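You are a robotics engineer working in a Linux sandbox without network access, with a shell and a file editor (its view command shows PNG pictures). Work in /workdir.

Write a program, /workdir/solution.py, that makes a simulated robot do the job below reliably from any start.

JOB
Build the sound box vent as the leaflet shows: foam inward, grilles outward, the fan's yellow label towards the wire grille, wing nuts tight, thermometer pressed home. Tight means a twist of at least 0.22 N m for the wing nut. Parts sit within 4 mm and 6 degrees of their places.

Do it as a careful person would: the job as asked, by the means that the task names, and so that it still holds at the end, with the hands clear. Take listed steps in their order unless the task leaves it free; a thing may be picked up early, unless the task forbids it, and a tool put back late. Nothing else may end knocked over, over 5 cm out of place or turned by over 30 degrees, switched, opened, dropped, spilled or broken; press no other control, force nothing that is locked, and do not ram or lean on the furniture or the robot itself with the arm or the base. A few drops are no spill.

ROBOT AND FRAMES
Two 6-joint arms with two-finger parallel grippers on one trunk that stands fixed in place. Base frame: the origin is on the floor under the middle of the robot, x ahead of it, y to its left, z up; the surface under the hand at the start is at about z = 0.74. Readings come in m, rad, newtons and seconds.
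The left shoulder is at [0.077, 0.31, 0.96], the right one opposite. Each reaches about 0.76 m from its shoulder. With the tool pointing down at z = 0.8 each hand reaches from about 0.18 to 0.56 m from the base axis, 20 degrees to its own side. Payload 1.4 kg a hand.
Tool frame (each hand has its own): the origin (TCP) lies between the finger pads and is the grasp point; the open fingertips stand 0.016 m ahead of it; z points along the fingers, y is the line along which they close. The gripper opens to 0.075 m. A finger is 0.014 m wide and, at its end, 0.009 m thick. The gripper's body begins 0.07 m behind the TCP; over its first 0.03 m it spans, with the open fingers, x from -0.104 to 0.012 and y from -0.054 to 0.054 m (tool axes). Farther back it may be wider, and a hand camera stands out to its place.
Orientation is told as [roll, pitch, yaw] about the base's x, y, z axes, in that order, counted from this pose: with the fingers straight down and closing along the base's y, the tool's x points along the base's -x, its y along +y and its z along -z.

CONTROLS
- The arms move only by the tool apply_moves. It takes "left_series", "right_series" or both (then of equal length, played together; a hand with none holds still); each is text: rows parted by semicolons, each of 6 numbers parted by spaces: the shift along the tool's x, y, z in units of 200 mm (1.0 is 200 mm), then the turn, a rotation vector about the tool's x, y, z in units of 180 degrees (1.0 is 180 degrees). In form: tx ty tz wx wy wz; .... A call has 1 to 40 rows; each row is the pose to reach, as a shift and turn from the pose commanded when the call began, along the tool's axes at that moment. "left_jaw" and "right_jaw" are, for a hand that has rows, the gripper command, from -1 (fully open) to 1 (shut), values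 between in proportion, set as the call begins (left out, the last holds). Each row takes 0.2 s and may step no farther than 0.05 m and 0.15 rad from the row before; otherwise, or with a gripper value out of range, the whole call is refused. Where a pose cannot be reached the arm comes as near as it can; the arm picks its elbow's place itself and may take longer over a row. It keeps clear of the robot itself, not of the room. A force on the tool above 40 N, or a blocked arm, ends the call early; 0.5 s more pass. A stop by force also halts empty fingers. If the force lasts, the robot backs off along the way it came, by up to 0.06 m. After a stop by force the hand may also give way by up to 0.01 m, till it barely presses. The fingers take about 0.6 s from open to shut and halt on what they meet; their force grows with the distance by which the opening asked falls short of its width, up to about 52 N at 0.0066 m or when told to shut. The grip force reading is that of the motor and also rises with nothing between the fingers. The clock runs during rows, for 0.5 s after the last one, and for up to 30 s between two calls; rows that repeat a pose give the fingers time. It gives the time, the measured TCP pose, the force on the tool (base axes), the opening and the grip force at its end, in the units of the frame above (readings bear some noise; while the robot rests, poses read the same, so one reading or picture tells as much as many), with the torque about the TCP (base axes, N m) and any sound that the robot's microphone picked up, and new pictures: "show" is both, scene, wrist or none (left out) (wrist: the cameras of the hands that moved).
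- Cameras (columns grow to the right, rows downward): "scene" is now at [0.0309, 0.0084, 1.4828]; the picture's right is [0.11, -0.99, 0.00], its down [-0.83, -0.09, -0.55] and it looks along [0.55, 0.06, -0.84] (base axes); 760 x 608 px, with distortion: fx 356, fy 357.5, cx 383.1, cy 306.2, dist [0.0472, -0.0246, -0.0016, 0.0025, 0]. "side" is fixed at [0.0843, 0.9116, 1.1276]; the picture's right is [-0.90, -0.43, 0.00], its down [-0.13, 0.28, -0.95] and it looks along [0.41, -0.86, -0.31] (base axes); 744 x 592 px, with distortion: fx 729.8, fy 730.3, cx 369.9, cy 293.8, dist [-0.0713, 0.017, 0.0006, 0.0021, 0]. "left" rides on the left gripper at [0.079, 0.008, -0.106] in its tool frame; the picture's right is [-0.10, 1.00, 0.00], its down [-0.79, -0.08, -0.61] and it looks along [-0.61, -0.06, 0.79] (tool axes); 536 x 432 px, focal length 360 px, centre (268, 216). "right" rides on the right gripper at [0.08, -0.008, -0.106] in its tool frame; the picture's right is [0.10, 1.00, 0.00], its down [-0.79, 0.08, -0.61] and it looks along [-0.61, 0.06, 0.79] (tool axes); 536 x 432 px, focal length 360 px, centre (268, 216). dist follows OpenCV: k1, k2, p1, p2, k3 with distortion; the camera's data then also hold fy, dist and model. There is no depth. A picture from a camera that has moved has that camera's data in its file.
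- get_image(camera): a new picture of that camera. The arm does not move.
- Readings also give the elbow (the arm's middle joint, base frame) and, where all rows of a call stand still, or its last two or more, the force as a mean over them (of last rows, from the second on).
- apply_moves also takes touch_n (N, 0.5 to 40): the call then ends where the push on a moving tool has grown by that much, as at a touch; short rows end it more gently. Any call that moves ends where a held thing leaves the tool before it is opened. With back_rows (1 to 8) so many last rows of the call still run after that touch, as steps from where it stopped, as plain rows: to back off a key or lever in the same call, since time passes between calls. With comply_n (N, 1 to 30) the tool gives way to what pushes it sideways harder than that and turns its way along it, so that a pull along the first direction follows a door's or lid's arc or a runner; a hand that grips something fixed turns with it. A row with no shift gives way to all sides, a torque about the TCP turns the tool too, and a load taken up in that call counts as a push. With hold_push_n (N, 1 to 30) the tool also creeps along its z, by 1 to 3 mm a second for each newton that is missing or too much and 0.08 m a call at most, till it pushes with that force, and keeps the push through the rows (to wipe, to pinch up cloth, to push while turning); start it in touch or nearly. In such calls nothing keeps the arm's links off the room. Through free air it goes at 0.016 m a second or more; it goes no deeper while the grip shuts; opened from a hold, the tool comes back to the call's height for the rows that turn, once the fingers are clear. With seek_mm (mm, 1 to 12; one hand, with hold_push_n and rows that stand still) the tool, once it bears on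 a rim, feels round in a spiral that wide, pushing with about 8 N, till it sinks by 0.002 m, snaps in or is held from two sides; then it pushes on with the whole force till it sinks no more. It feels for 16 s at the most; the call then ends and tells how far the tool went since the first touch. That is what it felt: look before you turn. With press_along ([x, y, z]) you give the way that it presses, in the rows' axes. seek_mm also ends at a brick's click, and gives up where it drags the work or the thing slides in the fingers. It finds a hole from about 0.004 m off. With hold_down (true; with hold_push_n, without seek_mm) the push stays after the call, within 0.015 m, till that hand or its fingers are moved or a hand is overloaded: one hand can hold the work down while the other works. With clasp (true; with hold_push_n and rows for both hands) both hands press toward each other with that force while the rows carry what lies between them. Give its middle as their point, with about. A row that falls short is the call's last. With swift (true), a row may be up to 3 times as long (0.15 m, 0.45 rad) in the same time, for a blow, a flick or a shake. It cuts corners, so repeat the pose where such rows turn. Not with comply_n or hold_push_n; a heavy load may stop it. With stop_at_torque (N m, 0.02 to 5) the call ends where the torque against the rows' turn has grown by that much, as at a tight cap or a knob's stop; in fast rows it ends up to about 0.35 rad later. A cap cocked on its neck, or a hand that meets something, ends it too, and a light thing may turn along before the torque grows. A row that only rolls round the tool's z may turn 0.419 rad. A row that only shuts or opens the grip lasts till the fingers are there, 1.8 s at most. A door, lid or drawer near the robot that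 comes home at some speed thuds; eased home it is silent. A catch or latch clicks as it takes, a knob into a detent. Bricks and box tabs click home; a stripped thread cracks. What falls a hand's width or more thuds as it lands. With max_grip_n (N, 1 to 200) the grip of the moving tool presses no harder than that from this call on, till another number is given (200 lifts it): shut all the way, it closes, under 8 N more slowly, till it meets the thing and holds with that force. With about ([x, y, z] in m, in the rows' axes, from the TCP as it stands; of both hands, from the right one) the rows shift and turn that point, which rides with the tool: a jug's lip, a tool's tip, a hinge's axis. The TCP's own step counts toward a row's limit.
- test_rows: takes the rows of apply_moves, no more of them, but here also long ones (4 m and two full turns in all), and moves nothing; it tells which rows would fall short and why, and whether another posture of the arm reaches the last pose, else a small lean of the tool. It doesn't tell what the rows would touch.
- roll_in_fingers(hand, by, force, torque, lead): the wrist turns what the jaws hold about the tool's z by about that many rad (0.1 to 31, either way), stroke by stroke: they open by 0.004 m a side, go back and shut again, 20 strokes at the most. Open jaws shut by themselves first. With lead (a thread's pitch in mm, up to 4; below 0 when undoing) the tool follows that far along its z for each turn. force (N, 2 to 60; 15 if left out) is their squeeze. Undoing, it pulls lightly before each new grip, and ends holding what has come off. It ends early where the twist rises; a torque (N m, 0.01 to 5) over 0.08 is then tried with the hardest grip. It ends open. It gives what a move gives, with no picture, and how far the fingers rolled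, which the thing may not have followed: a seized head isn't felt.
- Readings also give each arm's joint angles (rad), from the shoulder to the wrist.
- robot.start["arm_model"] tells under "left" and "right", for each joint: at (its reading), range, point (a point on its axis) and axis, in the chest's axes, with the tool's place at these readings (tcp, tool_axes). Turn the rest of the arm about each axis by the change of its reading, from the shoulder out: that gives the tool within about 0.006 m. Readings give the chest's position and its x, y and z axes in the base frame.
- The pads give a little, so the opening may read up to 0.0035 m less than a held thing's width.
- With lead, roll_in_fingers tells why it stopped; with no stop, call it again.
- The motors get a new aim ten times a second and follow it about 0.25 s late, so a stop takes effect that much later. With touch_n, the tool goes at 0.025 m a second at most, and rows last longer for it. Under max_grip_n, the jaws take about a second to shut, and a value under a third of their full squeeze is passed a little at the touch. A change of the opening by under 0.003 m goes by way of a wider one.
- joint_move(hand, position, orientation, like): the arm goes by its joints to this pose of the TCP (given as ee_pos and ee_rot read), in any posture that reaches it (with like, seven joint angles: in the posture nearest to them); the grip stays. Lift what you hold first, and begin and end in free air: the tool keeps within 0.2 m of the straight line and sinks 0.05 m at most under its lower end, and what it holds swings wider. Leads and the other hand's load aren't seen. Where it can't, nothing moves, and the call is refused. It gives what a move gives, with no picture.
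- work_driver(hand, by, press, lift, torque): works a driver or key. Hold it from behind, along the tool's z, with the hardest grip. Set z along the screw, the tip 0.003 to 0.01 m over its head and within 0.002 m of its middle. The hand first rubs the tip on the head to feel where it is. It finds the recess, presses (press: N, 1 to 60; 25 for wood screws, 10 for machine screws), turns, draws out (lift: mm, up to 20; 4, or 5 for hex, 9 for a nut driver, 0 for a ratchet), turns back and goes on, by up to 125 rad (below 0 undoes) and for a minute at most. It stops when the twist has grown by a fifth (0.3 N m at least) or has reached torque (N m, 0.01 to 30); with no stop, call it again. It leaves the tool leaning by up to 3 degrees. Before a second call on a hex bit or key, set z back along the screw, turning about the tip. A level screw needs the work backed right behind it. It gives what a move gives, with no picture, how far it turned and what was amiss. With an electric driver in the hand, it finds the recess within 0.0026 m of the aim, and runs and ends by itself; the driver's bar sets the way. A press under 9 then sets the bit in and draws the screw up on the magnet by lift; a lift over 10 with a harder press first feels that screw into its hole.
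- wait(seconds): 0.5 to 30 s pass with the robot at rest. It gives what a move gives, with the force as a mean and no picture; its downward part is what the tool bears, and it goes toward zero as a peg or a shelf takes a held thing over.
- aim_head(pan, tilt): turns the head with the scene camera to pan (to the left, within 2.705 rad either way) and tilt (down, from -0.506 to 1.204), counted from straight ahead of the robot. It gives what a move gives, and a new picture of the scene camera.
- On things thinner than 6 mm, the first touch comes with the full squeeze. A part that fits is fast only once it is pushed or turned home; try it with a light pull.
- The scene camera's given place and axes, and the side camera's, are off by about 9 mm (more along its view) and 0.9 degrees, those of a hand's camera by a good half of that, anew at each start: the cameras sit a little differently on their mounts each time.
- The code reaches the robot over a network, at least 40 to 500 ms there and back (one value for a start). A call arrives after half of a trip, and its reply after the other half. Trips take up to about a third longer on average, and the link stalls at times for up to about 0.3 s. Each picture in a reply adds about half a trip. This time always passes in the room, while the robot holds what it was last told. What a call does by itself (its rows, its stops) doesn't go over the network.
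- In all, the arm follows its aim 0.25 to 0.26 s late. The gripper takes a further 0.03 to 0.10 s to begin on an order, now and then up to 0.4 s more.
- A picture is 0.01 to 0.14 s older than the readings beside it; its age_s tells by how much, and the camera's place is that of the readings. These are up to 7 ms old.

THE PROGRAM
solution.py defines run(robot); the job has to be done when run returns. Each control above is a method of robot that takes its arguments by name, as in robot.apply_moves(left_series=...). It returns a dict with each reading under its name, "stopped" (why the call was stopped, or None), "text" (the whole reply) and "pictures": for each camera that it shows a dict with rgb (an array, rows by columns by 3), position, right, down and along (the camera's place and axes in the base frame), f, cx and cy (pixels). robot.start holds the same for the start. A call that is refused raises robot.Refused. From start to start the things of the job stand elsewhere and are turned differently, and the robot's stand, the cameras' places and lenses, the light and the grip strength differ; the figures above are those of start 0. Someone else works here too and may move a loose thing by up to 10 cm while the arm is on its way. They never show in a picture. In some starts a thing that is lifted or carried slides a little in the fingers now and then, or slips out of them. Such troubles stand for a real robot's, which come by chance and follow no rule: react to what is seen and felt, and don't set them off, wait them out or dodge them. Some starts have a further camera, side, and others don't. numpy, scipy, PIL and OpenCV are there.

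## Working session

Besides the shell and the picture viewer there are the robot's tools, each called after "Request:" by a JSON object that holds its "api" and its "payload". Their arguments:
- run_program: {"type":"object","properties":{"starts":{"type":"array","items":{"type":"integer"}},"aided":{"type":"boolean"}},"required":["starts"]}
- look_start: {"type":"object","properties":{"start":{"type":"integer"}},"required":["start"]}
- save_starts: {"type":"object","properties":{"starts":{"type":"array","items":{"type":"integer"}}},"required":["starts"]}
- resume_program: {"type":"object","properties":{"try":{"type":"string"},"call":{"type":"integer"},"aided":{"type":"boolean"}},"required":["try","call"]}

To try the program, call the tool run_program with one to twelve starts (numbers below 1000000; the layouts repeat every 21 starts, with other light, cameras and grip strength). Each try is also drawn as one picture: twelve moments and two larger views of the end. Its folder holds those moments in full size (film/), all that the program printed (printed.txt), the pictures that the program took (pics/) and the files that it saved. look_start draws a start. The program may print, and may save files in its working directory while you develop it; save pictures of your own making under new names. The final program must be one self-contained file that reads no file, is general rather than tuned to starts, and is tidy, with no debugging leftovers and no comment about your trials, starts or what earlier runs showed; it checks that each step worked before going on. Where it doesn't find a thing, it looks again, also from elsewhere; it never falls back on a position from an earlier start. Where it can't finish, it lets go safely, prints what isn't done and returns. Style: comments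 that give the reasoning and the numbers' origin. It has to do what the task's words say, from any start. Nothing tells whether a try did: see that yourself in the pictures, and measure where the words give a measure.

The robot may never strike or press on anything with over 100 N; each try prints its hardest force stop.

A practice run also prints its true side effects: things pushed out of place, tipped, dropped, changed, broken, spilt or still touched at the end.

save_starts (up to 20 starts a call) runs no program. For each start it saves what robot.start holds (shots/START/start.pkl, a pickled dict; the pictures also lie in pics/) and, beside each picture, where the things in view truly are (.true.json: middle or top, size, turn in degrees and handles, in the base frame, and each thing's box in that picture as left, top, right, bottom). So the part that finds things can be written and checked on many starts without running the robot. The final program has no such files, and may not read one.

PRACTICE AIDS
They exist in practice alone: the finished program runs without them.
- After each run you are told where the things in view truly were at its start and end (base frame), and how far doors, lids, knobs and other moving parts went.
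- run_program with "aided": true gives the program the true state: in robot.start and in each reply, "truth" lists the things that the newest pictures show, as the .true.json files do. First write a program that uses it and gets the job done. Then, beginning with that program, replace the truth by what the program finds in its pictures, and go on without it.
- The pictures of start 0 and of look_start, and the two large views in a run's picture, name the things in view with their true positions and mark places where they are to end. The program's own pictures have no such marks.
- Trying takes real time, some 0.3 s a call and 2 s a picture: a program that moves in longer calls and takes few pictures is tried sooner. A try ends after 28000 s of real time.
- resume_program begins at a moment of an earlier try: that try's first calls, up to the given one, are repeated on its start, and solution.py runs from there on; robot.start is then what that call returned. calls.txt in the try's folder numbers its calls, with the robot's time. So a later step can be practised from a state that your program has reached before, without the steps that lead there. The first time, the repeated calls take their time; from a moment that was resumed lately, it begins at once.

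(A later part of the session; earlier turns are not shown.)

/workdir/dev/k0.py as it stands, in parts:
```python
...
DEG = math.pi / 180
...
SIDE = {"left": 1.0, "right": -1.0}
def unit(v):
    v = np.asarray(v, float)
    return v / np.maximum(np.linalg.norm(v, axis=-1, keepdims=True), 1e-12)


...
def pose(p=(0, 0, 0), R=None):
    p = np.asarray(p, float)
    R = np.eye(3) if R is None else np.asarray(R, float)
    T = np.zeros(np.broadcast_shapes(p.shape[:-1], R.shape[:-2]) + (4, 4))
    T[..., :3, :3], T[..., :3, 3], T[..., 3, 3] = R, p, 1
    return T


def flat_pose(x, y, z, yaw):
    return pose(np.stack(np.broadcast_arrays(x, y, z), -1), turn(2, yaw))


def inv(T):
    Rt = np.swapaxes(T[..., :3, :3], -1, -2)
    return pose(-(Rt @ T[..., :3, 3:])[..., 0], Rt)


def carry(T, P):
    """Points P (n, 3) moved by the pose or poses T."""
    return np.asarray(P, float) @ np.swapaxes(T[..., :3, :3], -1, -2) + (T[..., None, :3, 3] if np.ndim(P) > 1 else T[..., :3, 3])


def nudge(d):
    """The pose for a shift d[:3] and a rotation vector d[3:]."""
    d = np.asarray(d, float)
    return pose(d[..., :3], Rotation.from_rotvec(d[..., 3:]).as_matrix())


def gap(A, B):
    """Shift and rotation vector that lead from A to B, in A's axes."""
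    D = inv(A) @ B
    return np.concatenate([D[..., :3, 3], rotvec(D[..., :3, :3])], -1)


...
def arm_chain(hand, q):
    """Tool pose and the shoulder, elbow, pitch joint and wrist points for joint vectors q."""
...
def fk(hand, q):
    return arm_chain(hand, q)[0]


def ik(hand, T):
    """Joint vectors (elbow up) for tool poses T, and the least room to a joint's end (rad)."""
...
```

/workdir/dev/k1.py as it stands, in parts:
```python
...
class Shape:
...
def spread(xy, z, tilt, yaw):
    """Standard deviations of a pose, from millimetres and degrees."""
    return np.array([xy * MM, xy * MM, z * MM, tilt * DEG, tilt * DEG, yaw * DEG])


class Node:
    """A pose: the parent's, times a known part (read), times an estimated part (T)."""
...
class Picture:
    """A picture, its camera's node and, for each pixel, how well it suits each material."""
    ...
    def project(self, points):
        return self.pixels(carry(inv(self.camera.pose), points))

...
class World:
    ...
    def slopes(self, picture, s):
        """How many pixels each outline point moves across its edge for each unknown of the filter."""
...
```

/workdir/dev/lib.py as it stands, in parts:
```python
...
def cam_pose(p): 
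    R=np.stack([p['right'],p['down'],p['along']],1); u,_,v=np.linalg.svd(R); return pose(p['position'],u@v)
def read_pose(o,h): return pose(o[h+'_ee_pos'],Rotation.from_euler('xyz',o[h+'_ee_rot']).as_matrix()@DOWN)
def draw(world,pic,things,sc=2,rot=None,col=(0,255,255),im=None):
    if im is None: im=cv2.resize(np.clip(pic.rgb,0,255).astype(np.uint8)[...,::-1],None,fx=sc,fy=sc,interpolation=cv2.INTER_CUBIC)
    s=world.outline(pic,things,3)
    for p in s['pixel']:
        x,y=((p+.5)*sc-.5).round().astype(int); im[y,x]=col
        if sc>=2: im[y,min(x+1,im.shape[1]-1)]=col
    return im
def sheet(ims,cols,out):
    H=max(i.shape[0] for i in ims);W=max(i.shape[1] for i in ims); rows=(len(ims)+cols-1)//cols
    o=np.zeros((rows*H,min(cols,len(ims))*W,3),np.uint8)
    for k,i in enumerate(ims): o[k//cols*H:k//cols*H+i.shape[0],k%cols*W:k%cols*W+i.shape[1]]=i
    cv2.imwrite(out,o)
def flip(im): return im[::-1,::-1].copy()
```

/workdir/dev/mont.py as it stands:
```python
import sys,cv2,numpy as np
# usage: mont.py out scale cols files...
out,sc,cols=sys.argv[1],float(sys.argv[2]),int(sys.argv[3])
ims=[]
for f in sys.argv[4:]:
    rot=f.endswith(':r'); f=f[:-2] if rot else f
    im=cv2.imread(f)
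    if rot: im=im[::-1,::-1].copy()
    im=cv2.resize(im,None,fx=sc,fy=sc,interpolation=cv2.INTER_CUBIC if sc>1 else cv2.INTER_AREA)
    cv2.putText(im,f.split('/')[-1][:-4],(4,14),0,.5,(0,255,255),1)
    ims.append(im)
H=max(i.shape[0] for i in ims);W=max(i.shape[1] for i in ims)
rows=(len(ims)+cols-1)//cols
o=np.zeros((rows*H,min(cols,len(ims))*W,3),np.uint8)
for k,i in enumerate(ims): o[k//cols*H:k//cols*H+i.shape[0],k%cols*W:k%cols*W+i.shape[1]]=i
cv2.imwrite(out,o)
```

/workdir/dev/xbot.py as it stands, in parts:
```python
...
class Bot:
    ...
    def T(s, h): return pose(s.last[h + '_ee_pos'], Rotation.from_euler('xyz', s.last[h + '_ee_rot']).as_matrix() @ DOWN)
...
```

View /workdir/tmp/a.png

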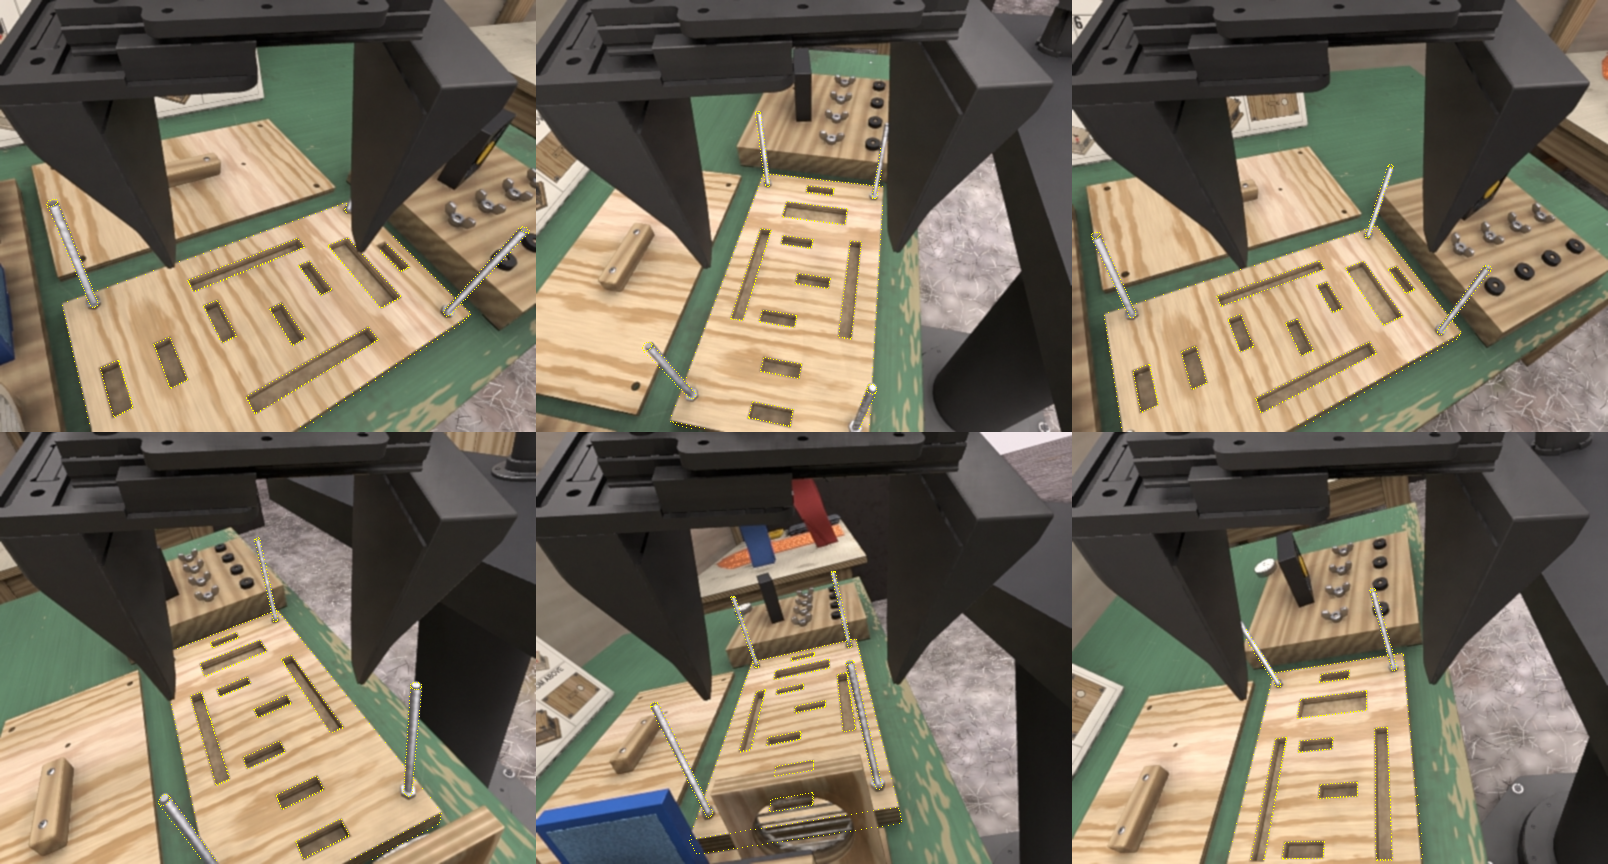

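```bash
cd /workdir && cat >> dev/lib.py <<'E'
def bundle(views,builders,par,free,rounds=3,prior=3.,first_tries=100,verbose=True):
    """views: list of (world,pic,things); builders: {node name: f(par)->list of solids}"""
    free=list(free); par=dict(par); p0=np.array([par[k] for k in free],float)
    covs=[v[0].cov.copy() for v in views]; T0=[[n.T.copy() for n in v[0].nodes] for v in views]
    for it in range(rounds):
        shapes={k:Shape(*f(par)) for k,f in builders.items()}
        dC={}
        for k,f in builders.items():
            base=np.vstack([c for _,c in f(par)]); dC[k]=np.stack([(np.vstack([c for _,c in f({**par,p:par[p]+.01})])-base)*100*MM for p in free],-1)
        H=np.eye(len(free))/prior**2; g=-(np.array([par[k] for k in free])-p0)/prior**2; qs=[];rs=[]
        for (w,pic,things),cov,Ts in zip(views,covs,T0):
            for n in w.nodes:
                if n.name in shapes: n.shape=shapes[n.name]
            w.cov=cov.copy() if it==0 else cov*1.0
            q=fit(w,pic,things,tries=first_tries if it==0 else 1,spacing=5); qs.append(q)
            if q<=0: continue
            s=dict(w.last); s['pixel']=pic.project(s['X'])
            push=np.stack([((pic.project(s["X"]+1e-5*e)-s["pixel"])*s["across"]).sum(1) for e in np.eye(3)],1)*1e5
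            Jp=np.zeros((len(push),len(free)))
            for num in np.unique(s['owner']):
                n=w.nodes[num]
                if n.name not in shapes: continue
                m=s['owner']==num; X=carry(inv(n.pose),s['X'][m]); e=n.shape.edges; d=e[:,1]-e[:,0]
                t=np.clip(((X[:,None]-e[:,0])*d).sum(2)/(d*d).sum(1),0,1); k=np.linalg.norm(X[:,None]-e[:,0]-t[...,None]*d,axis=2).argmin(1); t=t[np.arange(len(X)),k]
                i=[np.linalg.norm(e[k,j][:,None]-n.shape.corners,axis=2).argmin(1) for j in(0,1)]
                dX=(1-t)[:,None,None]*dC[n.name][i[0]]+t[:,None,None]*dC[n.name][i[1]]
                Jp[m]=np.einsum('ij,ijk->ik',push[m]@n.pose[:3,:3],dX)
            val,vec=np.linalg.eigh(cov); Lc=vec[:,val>1e-14]*np.sqrt(val[val>1e-14])
            A=w.slopes(pic,s)@Lc; wt=np.exp(-.5*(s['off']/1.5)**2)*(s['found']>.05)*s['length']/20/.25
            r=s['off']; Haa=(A.T*wt)@A+np.eye(A.shape[1]); Hap=(A.T*wt)@Jp; K=np.linalg.solve(Haa,Hap)
            H+=(Jp.T*wt)@Jp-Hap.T@K; g+=(Jp.T*wt)@r-K.T@((A.T*wt)@r); rs.append(np.sqrt(wt@r**2/wt.sum()))
        d=np.linalg.solve(H,g)
        for k,v in zip(free,d): par[k]+=v
        if verbose: print('round',it,'q %.3f'%np.mean(qs),'rms %.3f'%np.mean(rs),'step %.2f'%np.abs(d).max())
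    sd=np.sqrt(np.diag(np.linalg.inv(H)))
    if verbose: print(', '.join('%s %.2f(%.2f)'%(k,par[k],e) for k,e in zip(free,sd)))
    return par
E
cat > tmp/c2.py <<'E'
exec(open('/workdir/dev/lib.py').read())
SLOTS=[(-139,0,13,37),(-99.5,0,13,37),(-52,14,13,37),(-2,-14,13,37),(48,14,13,37),(97.5,0,26.5,81),(139,0,13,37),(0,56,121,13),(0,-56,121,13)]
par={f'{c}{i}':v for i,s in enumerate(SLOTS) for c,v in zip('xyab',s)}
par.update(sx=137.5,sy=73.5,sd=6,sh=116,L=320,W=170,lx=320,ly=170)
def floor(p): return [box(WOOD,p['L'],p['W'],(-18,0)),*[box(SLOT,(p[f'x{i}']-p[f'a{i}']/2,p[f'x{i}']+p[f'a{i}']/2),(p[f'y{i}']-p[f'b{i}']/2,p[f'y{i}']+p[f'b{i}']/2),(-1,.02)) for i in range(9)],*[rod(METAL,p['sd'],(0,p['sh']),(a*p['sx'],b*p['sy']),sides=8) for a in(1,-1) for b in(1,-1)]]
views=[];meta=[]
for run in('3','13'):
 L=pickle.load(open(f'runs/006_start{run}/log.pkl','rb'))
 F=[t for t in L[0][2]['truth'] if t['name']=='vent floor'][0]
 for i,(n,k,o) in enumerate(L):
  for h in SIDE:
    if n!='apply_moves' or h not in o.get('pictures',{}) or h+'_jaw' in k: continue
    w=World(); p=o['pictures'][h]; T=read_pose(o,h)
    hand=Node(w,'hand',None,T,spread(8,8,3,3))
    cam=Node(w,'cam',hand,inv(T)@cam_pose(p))
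    Node(w,'table',None,pose([.6,0,.74]),None,Shape(box(GREEN,800,1200,(-10,0))))
    Node(w,'body',hand,None,None,Shape(box(OTHER,(-104,12),140,(-100,-68)),*[(OTHER,np.array([[8,34*s,19],[-8,34*s,19],[8,46*s,19],[-8,46*s,19],[12,34*s,-70],[-90,34*s,-70],[12,66*s,-70],[-90,66*s,-70]],float)) for s in(1,-1)]))
    fl=Node(w,'floor',None,flat_pose(F['centre'][0],F['centre'][1],.758,F['yaw']*DEG),None)
    views.append((w,Picture(p,cam),[fl])); meta.append((run,h,i,T))
par=bundle(views,{'floor':floor},par,[k for k in par if k not in('L','lx','ly')],rounds=3,first_tries=200)
pickle.dump([(m,v[0].nodes[0].pose,v[0].nodes[1].T,v[0].cov[:6,:6]) for m,v in zip(meta,views)],open('tmp/hand.pkl','wb'))
E
time python tmp/c2.py
```

```text
round 0 q 0.673 rms 0.516 step 0.91
round 1 q 0.719 rms 0.381 step 0.22
round 2 q 0.722 rms 0.379 step 0.13
x0 -140.04(0.03), y0 0.10(0.04), a0 13.70(0.05), b0 37.62(0.08), x1 -99.98(0.03), y1 0.09(0.04), a1 13.60(0.05), b1 37.58(0.08), x2 -52.19(0.03), y2 14.01(0.04), a2 13.52(0.05), b2 37.26(0.08), x3 -2.22(0.03), y3 -13.73(0.04), a3 13.53(0.05), b3 37.90(0.08), x4 47.83(0.03), y4 13.97(0.04), a4 13.57(0.05), b4 37.68(0.08), x5 97.82(0.02), y5 -0.00(0.03), a5 27.35(0.03), b5 81.97(0.07), x6 139.87(0.04), y6 -0.05(0.05), a6 13.43(0.06), b6 37.50(0.10), x7 -0.06(0.04), y7 55.94(0.02), a7 121.28(0.08), b7 13.89(0.03), x8 -0.07(0.04), y8 -55.92(0.02), a8 121.35(0.07), b8 13.83(0.02), sx 137.87(0.02), sy 72.91(0.02), sd 5.51(0.02), sh 115.76(0.06), W 169.75(0.03)
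real	1m22.400s
user	2m10.687s
sys	0m4.060s
```

```bash
cd /workdir && cat > tmp/c3.py <<'E'
exec(open('/workdir/dev/lib.py').read())
from scipy.optimize import least_squares
D=pickle.load(open('tmp/hand.pkl','rb'))
for run in('3','13'):
 for h in SIDE:
  d=[x for x in D if x[0][:2]==(run,h)]
  Tr=np.array([x[0][3] for x in d]); Tt=np.array([x[1] for x in d]); q=ik(h,Tr)[0]; mount=d[0][2]
  W=[np.linalg.cholesky(np.linalg.inv(x[3]+np.diag(spread(.2,.2,.05,.05)**2))).T for x in d]
  dirs=np.sign(np.diff(q,axis=0,prepend=q[:1]))
  for mode in(0,1,2):
    def model(p):
        dq=np.tile(p[:6],(len(q),1))
        if mode>=1: dq=dq+dirs*p[15:21]
        if mode>=2:
            T,pts=arm_chain(h,q); c=carry(T,[-.044,0,-.09]); ra=np.stack([np.cos(q[:,0]),np.sin(q[:,0]),0*q[:,0]],1)
            lev=[((c-pts[:,k])*ra).sum(1) for k in range(3)]
            dq[:,1]+=p[21]*(lev[0]-lev[0].mean()); dq[:,2]+=p[22]*(lev[1]-lev[1].mean()); dq[:,3]+=p[23]*(lev[2]-lev[2].mean())
            dq[:,4]+=p[24]*q[:,4]
        return flat_pose(p[12],p[13],0,p[14])@fk(h,q+dq)@mount@nudge(p[6:12])@inv(mount)
    def res(p):
        g=gap(Tt,model(p)); return np.concatenate([np.einsum('nij,nj->ni',W,g).ravel(),p[:6]/.1,p[6:9]/.005,p[9:12]/.01,p[12:14]/.001,p[14:15]/.006,p[15:21]/.02,p[21:]/.3])
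    r=least_squares(res,np.zeros(25),loss='soft_l1',x_scale=.01); p=r.x; g=gap(Tt,model(p))
    print(run,h,mode,'cost %.0f'%r.cost,'dq',(p[:6]/DEG).round(2),'mount',(p[6:9]*1e3).round(1),(p[9:12]/DEG).round(2),'rms',(g[:,:3].std(0)*1e3).round(2),(g[:,3:].std(0)/DEG).round(2))
    if mode: print('      play',(p[15:21]/DEG).round(2),'sag',p[21:].round(3))
E
python tmp/c3.py
```

```text
3 left 0 cost 142 dq [-2.21  0.2  -0.4  -3.39 -0.62 -6.4 ] mount [-0.8  5.3 -7.7] [ 0.5  -0.09  0.02] rms [0.53 0.68 0.38] [0.16 0.14 0.2 ]
3 left 1 cost 87 dq [-2.12  0.04 -0.56 -3.11 -0.75 -6.4 ] mount [-0.9  4.6 -6.4] [ 0.57 -0.07  0.03] rms [0.52 0.39 0.31] [0.1  0.13 0.09]
      play [-0.11  0.03 -0.02 -0.1  -0.18 -0.16] sag [0. 0. 0. 0.]
3 left 2 cost 81 dq [-1.91 -0.19 -0.14 -3.3  -0.7  -6.37] mount [-1.   4.9 -7.1] [ 0.55 -0.09  0.02] rms [0.47 0.42 0.35] [0.12 0.11 0.1 ]
      play [-0.11 -0.01 -0.03 -0.07 -0.2  -0.16] sag [ 0.032 -0.016  0.056  0.002]
3 right 0 cost 285 dq [ 0.49  0.27  0.8  -1.53  0.12  3.34] mount [-3.6 -1.4  0.7] [ 0.22 -0.07  0.02] rms [1.28 1.54 1.4 ] [0.25 0.27 0.21]
3 right 1 cost 237 dq [ 1.04  0.92 -0.82 -0.65  0.07  3.27] mount [-3.7 -3.4  3.4] [ 0.19 -0.04  0.04] rms [1.13 1.17 1.4 ] [0.18 0.24 0.16]
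      play [-0.09 -0.02 -0.02 -0.16 -0.03 -0.15] sag [0. 0. 0. 0.]
3 right 2 cost 191 dq [ 1.46  1.37 -1.8  -0.24 -0.01  3.32] mount [-4.2 -3.8  4.2] [ 0.24 -0.01  0.07] rms [0.96 0.97 1.14] [0.11 0.18 0.2 ]
      play [-0.11 -0.07 -0.04 -0.14 -0.09 -0.16] sag [ 0.058  0.314 -0.113 -0.   ]
13 left 0 cost 208 dq [ 1.4   0.46 -0.01  2.4   1.54 -3.56] mount [ -0.5   0.4 -10. ] [-0.02  0.14  0.17] rms [0.88 0.89 0.75] [0.19 0.16 0.2 ]
13 left 1 cost 157 dq [ 1.24  0.86 -0.45  2.39  1.49 -3.7 ] mount [ -0.8   0.6 -10.7] [0.03 0.17 0.2 ] rms [0.84 0.97 0.68] [0.16 0.15 0.15]
      play [-0.13 -0.07  0.01 -0.05 -0.06 -0.16] sag [0. 0. 0. 0.]
13 left 2 cost 138 dq [ 1.26  0.62 -0.46  2.63  1.58 -3.66] mount [-0.3 -0.2 -9.6] [0.01 0.08 0.11] rms [0.67 0.93 0.56] [0.16 0.12 0.15]
      play [-0.13 -0.05  0.   -0.03 -0.07 -0.15] sag [ 0.058  0.208 -0.08  -0.003]
13 right 0 cost 153 dq [ 1.2  -0.54  0.86 -1.66 -3.45 -0.12] mount [ 0.9  1.6 -0.3] [0.29 0.32 0.19] rms [0.75 0.89 0.49] [0.23 0.25 0.17]
13 right 1 cost 114 dq [ 1.25 -0.49  0.68 -1.48 -3.5  -0.08] mount [ 0.8  1.  -0.1] [0.23 0.33 0.2 ] rms [0.67 0.93 0.42] [0.24 0.2  0.1 ]
      play [-0.11  0.   -0.05 -0.09 -0.09 -0.18] sag [0. 0. 0. 0.]
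13 right 2 cost 92 dq [ 1.55 -0.13  0.07 -1.28 -3.58  0.06] mount [0.7 0.4 0.7] [0.23 0.36 0.22] rms [0.54 0.79 0.48] [0.16 0.16 0.11]
      play [-0.11 -0.11 -0.13 -0.09 -0.07 -0.17] sag [0.019 0.052 0.063 0.006]
```

```bash
cd /workdir && python - <<'E'
import cv2,numpy as np,pickle
L=pickle.load(open('runs/006_start13/log.pkl','rb'))
ims=[]
for n,k,o in L:
    if 'left_jaw' in k:
        print(k['left_jaw'],o['left_grip_width']); im=o['pictures']['left']['rgb'][::-1,::-1,::-1][:300]
        im=(255*(im/255.)**.5).astype(np.uint8); ims.append(cv2.resize(im,None,fx=1.5,fy=1.5,interpolation=cv2.INTER_CUBIC))
def g(f,b,s):
    im=cv2.imread(f)[::-1,::-1][b[1]:b[3],b[0]:b[2]]; im=(255*(im/255.)**.5).astype(np.uint8); return cv2.resize(im,None,fx=s,fy=s,interpolation=cv2.INTER_CUBIC)
P='runs/007_start4/pics/'
ims+= [g(P+f+'_right.png',(0,0,536,300),1.5) for f in('015','018','021')]
o=np.vstack([np.hstack(ims[i:i+2]) for i in(0,2,4)]); cv2.imwrite('tmp/a.png',o)
E
```

```text
1 0.0
0 0.0379
-1 0.0749
```

View /workdir/tmp/a.png

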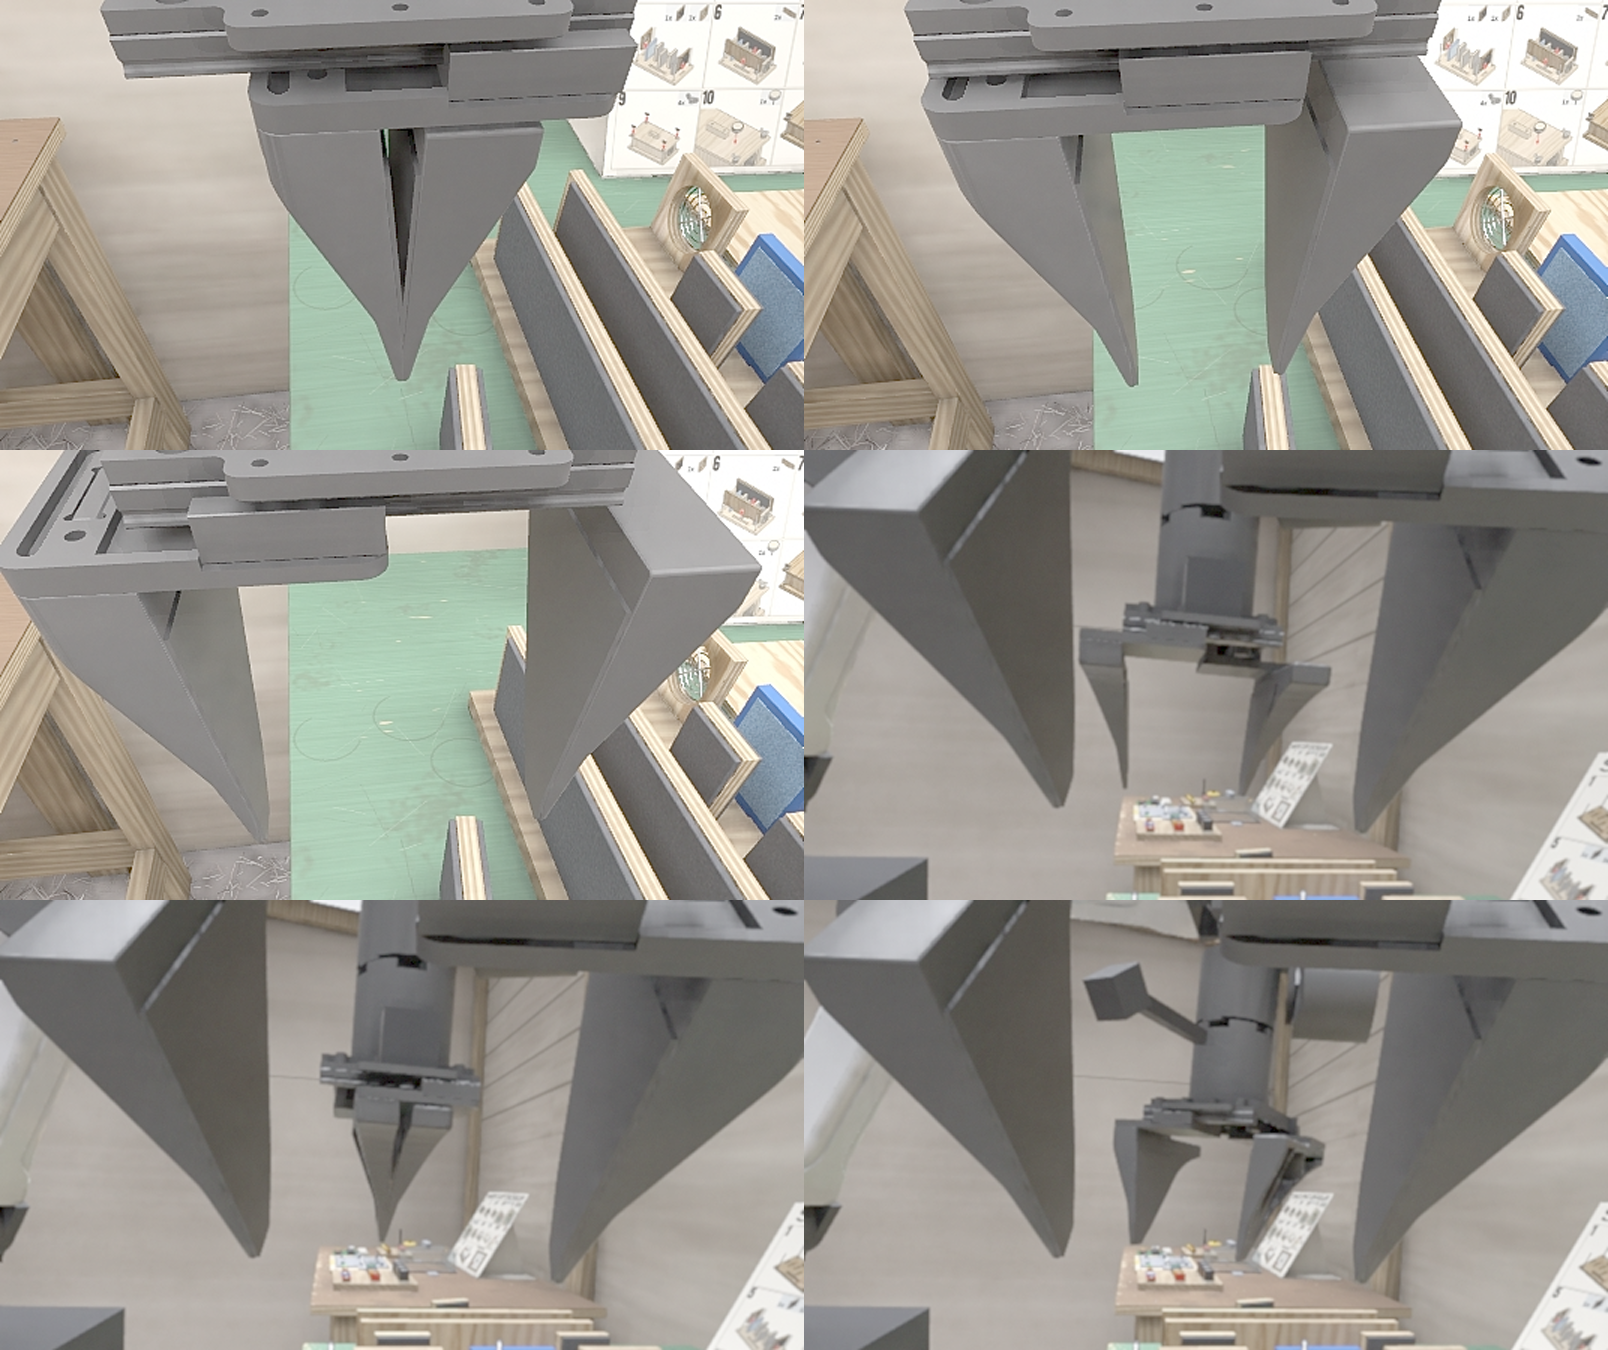

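```bash
cd /workdir && cat > tmp/c4.py <<'E'
exec(open('/workdir/dev/lib.py').read())
L=pickle.load(open('runs/006_start13/log.pkl','rb'))
o=[o for n,k,o in L if 'left_jaw' in k][0]; M=inv(read_pose(o,'left'))@cam_pose(o['pictures']['left']); print(M)
o=[o for n,k,o in L if 'right_jaw' in k][0]; print(inv(read_pose(o,'right'))@cam_pose(o['pictures']['right']))
M=M@nudge([-.0005,.0003,-.010,0,0,0])
def tri(name,s,obs):
    A=[];b=[]
    for w,(u,v) in zip((0,.0379,.0749),obs):
        if u is None: continue
        d=unit(M[:3,:3]@[(536-u/1.5-268)/360.5,(432-v/1.5-216)/360.5,1]); c=M[:3,3]-[0,s*w/2,0]
        P=np.eye(3)-np.outer(d,d); A.append(P); b.append(P@c)
    print(name,(np.linalg.lstsq(np.vstack(A),np.hstack(b),rcond=None)[0]*1e3).round(1))
tri('tipL',1,[(398,378),(327,385),(260,391)])
tri('tipR',-1,[(408,378),(478,374),(543,369)])
tri('kink1',1,[(377,322),(294,327),(213,330)])
tri('kink1R',-1,[(425,320),(None,0),(588,310)])
tri('kink2',1,[(275,185),(164,195),(70,205)])
tri('kink2R',-1,[(528,165),(636,160),(743,155)])
tri('baseRo',-1,[(540,125),(654,122),(757,120)])
tri('baseRi',-1,[(425,130),(546,128),(652,123)])
tri('notchR',-1,[(417,170),(524,165),(628,165)])
tri('plate',1,[(255,135),(132,140),(14,148)])
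E
python tmp/c4.py
```

```text
[[-0.096 -0.785 -0.611  0.079]
 [ 0.995 -0.077 -0.058  0.009]
 [-0.002 -0.614  0.789 -0.106]
 [ 0.     0.     0.     1.   ]]
[[ 0.099 -0.786 -0.61   0.08 ]
 [ 0.995  0.078  0.062 -0.009]
 [-0.001 -0.613  0.79  -0.106]
 [ 0.     0.     0.     1.   ]]
tipL [ 5.8  2.8 12.3]
tipR [ 6.6 -0.1 11.6]
kink1 [  6.6   7.6 -15.3]
kink1R [ 10.5  -3.2 -18.4]
kink2 [  1.   25.1 -49.9]
kink2R [ 10.8 -19.  -58.6]
baseRo [  7.3 -21.2 -63.3]
baseRi [  8.5  -2.1 -64.4]
notchR [  7.6  -0.9 -56.3]
plate [  5.1  25.3 -63.9]
```

```bash
cd /workdir && cat > tmp/c5.py <<'E'
exec(open('/workdir/dev/lib.py').read())
Z=[14,4,-15,-53,-63]
par={}
for i,(z,f,b,o,n) in enumerate(zip(Z,[7,7,7,7,7],[-7,-13,-24,-65,-85],[1.4,3,5.5,22,23],[0,0,0,1,2])): par.update({f'z{i}':z,f'f{i}':f,f'b{i}':b,f'o{i}':o,f'i{i}':n})
def finger(s):
    def f(p):
        sec=[np.array([[x,s*y,p[f'z{i}']] for x,y in((p[f'f{i}'],p[f'i{i}']),(p[f'b{i}'],p[f'i{i}']),(p[f'f{i}'],p[f'o{i}']),(p[f'b{i}'],p[f'i{i}']+.5*(p[f'o{i}']-p[f'i{i}'])))],float) for i in range(5)]
        return [(DARK,np.vstack(sec[i:i+2])) for i in range(4)]
    return f
BODY=Shape(box(OTHER,(-104,14),170,(-100,-58)))
def setup(o,h,w=None,hand=None):
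    w=w or World(); T=read_pose(o,h)
    hand=Node(w,'hand',None,T,hand)
    Node(w,'body',hand,None,None,BODY)
    fs=[Node(w,'f%d'%s,hand,pose([0,s*o[h+'_grip_width']/2,0]),np.array([0,.0002,0,0,0,0])) for s in(1,-1)]
    return w,hand,fs
views=[];meta=[]
def add(o,h,tag):
    w,hand,fs=setup(o,h); p=o['pictures'][h]
    cam=Node(w,'cam',hand,inv(hand.T)@cam_pose(p),np.array([.003,.003,.006,.005,.005,.005]))
    views.append((w,Picture(p,cam),fs)); meta.append((tag,h,cam.T.copy()))
for st in range(40):
    o=pickle.load(open(f'shots/{st}/start.pkl','rb'))
    for h in SIDE: add(o,h,st)
for run in('3','13'):
    for n,k,o in pickle.load(open(f'runs/006_start{run}/log.pkl','rb')):
        for h in SIDE:
            if h+'_jaw' in k: add(o,h,'r'+run)
B={'f1':finger(1),'f-1':finger(-1)}
par=bundle(views,B,par,[k for k in par if k not in('i0','i1','z1','z4','f4','o4','i4')],rounds=5,first_tries=40,prior=3)
d=np.array([gap(m[2],v[1].camera.T) for m,v in zip(meta,views)])
print(d[:80].mean(0)*1e3,d[:80].std(0)*1e3); print(d[80:]*1e3)
pickle.dump(par,open('tmp/finger.pkl','wb'))
sheet([flip(draw(v[0],v[1],v[2],1))[:290] for v in views[4:10]+views[86:92]],3,'tmp/a.png')
E
time OMP_NUM_THREADS=1 OPENBLAS_NUM_THREADS=1 python tmp/c5.py
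```

```text
round 0 q 0.404 rms 0.751 step 4.65
round 1 q 0.523 rms 0.437 step 1.64
round 2 q 0.530 rms 0.375 step 0.39
round 3 q 0.535 rms 0.358 step 0.25
round 4 q 0.539 rms 0.349 step 0.16
z0 10.79(0.08), f0 7.33(0.38), b0 -5.19(0.39), o0 0.55(0.13), f1 5.13(0.36), b1 -12.48(0.37), o1 4.14(0.04), z2 -14.73(0.14), f2 5.85(0.36), b2 -27.88(0.38), o2 6.53(0.05), i2 0.48(0.04), z3 -55.66(2.26), f3 6.47(0.38), b3 -61.29(1.89), o3 22.97(0.90), i3 2.82(0.14), b4 -85.00(3.00)
[-0.04   2.88  -3.362 -4.791 -0.092 -0.3  ] [2.941 2.824 6.407 4.735 4.614 6.178]
[[ -0.112   7.277 -10.238   4.725  -2.453  -1.729]
 [ -0.063   7.264  -9.177  -0.016  -2.21    0.202]
 [ -0.106   6.992  -8.746  -0.202  -2.511  -0.355]
 [ -4.172  -1.06    0.243   3.222  -1.165   0.391]
 [ -4.165  -0.759  -0.403   1.935  -4.467   2.953]
 [ -4.696  -1.112   0.156   0.48   -0.945   2.17 ]
 [ -1.197   2.481 -17.123   4.643  -4.301  -1.577]
 [ -2.229   2.932 -13.173   0.486   3.53   -1.565]
 [ -1.972   2.774 -13.56   -1.553   3.398  -0.572]
 [  1.507   2.636  -1.546   4.43    5.962   7.49 ]
 [  2.001   2.815  -1.272   2.93    0.977  11.366]
 [  1.64    2.682  -1.678   1.629   3.316  10.31 ]]
real	0m36.923s
user	0m34.345s
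sys	0m1.898s
```

View /workdir/tmp/a.png

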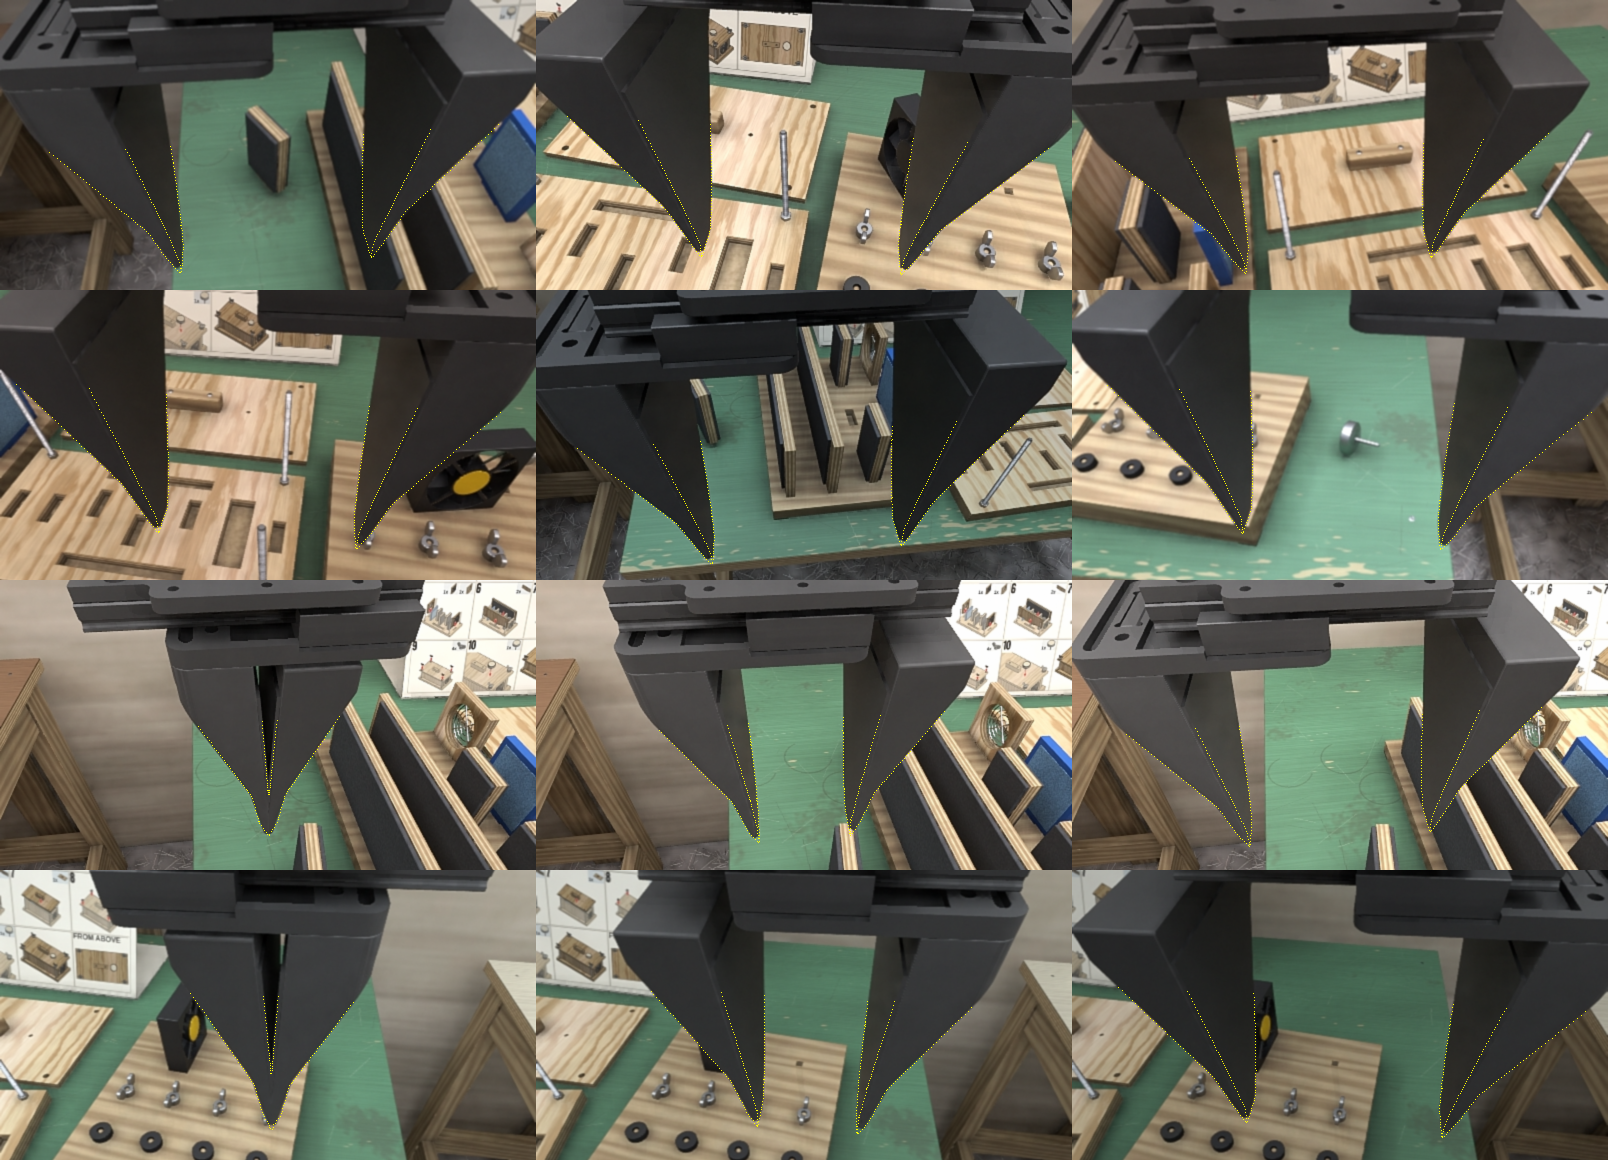

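```bash
cd /workdir && export OMP_NUM_THREADS=1 OPENBLAS_NUM_THREADS=1 && sed -e 's/^def finger(s):/par=pickle.load(open("tmp\/finger.pkl","rb"))\nfor i in range(5):\n    par[f"z{i}"]+=4.9; par[f"f{i}"]+=.6; par[f"b{i}"]+=.6\npar["z4"]=-60\ndef finger(s):/' -e 's/rounds=5/rounds=3/' -e "s/tmp\/finger.pkl','wb'/tmp\/finger2.pkl','wb'/" -e 's/(-100,-58)/(-100,-55)/' tmp/c5.py > tmp/c6.py && python tmp/c6.py
```

```text
round 0 q 0.522 rms 0.414 step 0.92
round 1 q 0.531 rms 0.369 step 0.60
round 2 q 0.533 rms 0.361 step 0.37
z0 15.23(0.08), f0 7.87(0.38), b0 -4.65(0.39), o0 0.62(0.11), f1 5.63(0.36), b1 -11.59(0.37), o1 4.06(0.04), z2 -9.98(0.13), f2 6.11(0.36), b2 -27.71(0.38), o2 6.68(0.05), i2 0.60(0.04), z3 -50.14(2.21), f3 6.38(0.37), b3 -61.49(1.89), o3 23.19(0.91), i3 3.10(0.15), b4 -84.40(3.00)
[-0.059 -0.239 -0.127 -4.627  0.044 -0.278] [2.935 2.867 6.421 4.075 4.027 6.059]
[[ -1.132   3.334 -15.061   3.645   5.528  -5.512]
 [  0.044   3.909  -6.425  -1.972  -3.192  -0.317]
 [ -0.1     3.863  -5.526  -0.341  -2.919  -1.229]
 [ -4.017  -5.187  -2.957   0.667  -3.973   1.795]
 [ -4.503  -4.249   2.853  -0.244  -1.801   3.207]
 [ -4.769  -4.371   3.389  -0.508  -0.233   2.909]
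 [ -1.062  -1.57   -9.589   3.023  -5.462  -2.922]
 [ -2.129  -0.391 -10.322  -0.585   2.452  -2.22 ]
 [ -1.938  -0.356 -10.405  -1.266   2.857  -1.206]
 [  2.598  -1.44   -9.882   2.869  -2.257  11.64 ]
 [  1.878  -0.644   1.963   0.708   2.101  11.307]
 [  1.571  -0.607   1.434   0.226   4.01   10.531]]
```

```bash
cd /workdir && P=runs/005_start0/pics; python dev/mont.py tmp/a.png 0.75 4 $(for i in 142 144 147 149 151 153 155 157 159 161 162 163; do echo $P/${i}_right.png:r; done) $(for i in 167 170 174 178; do echo $P/${i}_left.png:r; done)
```

```text
(no output)
```

View /workdir/tmp/a.png

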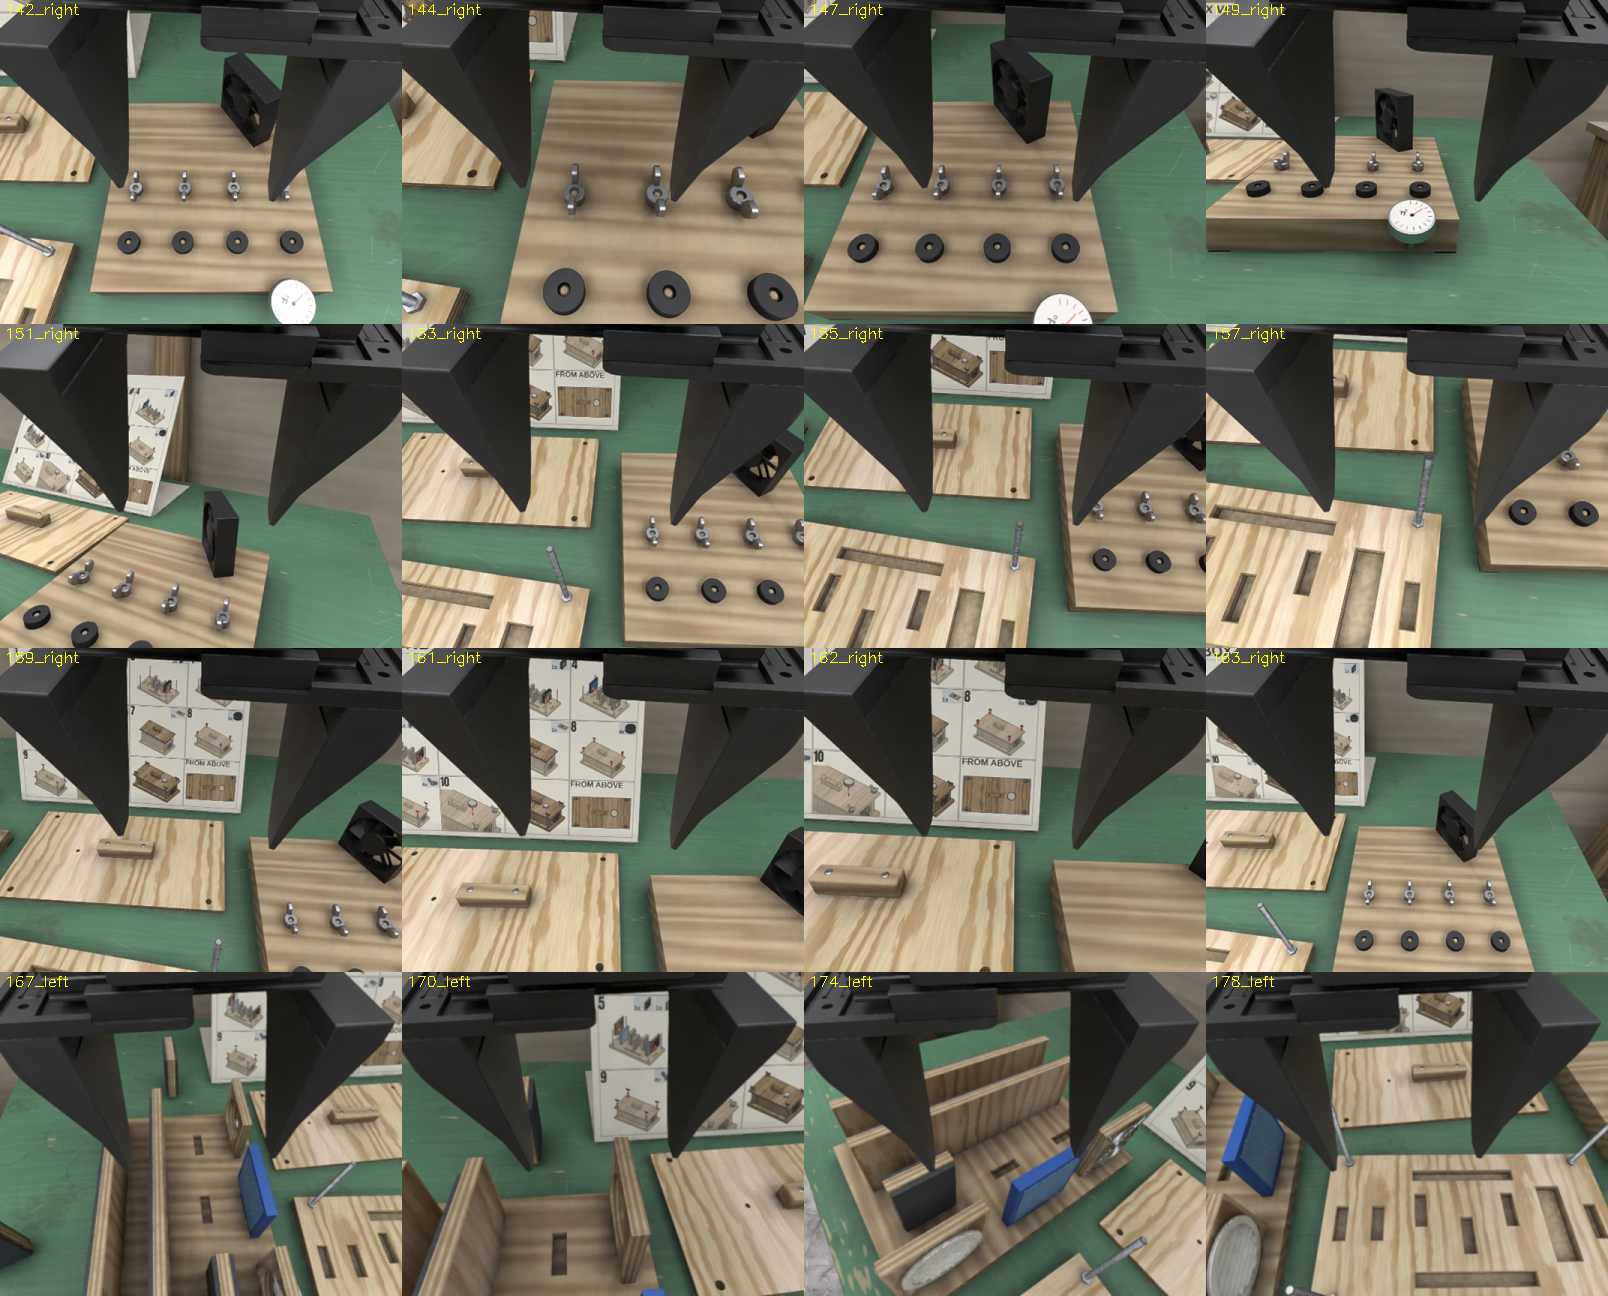

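```bash
cd /workdir && cat dev/crop.py | head -20; P=runs/005_start0/pics; Q=runs/007_start4/pics; python dev/crop.py tmp/a.png 4 3 $P/144_right.png:200,200,330,310:r $P/151_right.png:90,295,220,405:r $P/149_right.png:200,190,330,340:r $P/145_right.png:200,200,330,330:r $Q/006_right.png:200,150,330,300:r $Q/007_right.png:200,150,330,300:r; python dev/mont.py tmp/b.png 0.6 5 $Q/003_right.png:r $Q/006_right.png:r $Q/007_right.png:r $Q/048_right.png:r $Q/068_right.png:r
```

```text
import sys,cv2,numpy as np
# crop.py out scale cols file:x0,y0,x1,y1[:r] ...   (coordinates after the optional half turn)
out,sc,cols=sys.argv[1],float(sys.argv[2]),int(sys.argv[3])
ims=[]
for a in sys.argv[4:]:
    p=a.split(':'); im=cv2.imread(p[0])
    if 'r' in p[2:]: im=im[::-1,::-1]
    x0,y0,x1,y1=map(int,p[1].split(','))
    ims.append(cv2.resize(im[y0:y1,x0:x1],None,fx=sc,fy=sc,interpolation=cv2.INTER_CUBIC))
H=max(i.shape[0] for i in ims);W=max(i.shape[1] for i in ims)
rows=(len(ims)+cols-1)//cols
o=np.zeros((rows*H,min(cols,len(ims))*W,3),np.uint8)
for k,i in enumerate(ims): o[k//cols*H:k//cols*H+i.shape[0],k%cols*W:k%cols*W+i.shape[1]]=i
cv2.imwrite(out,o)
```

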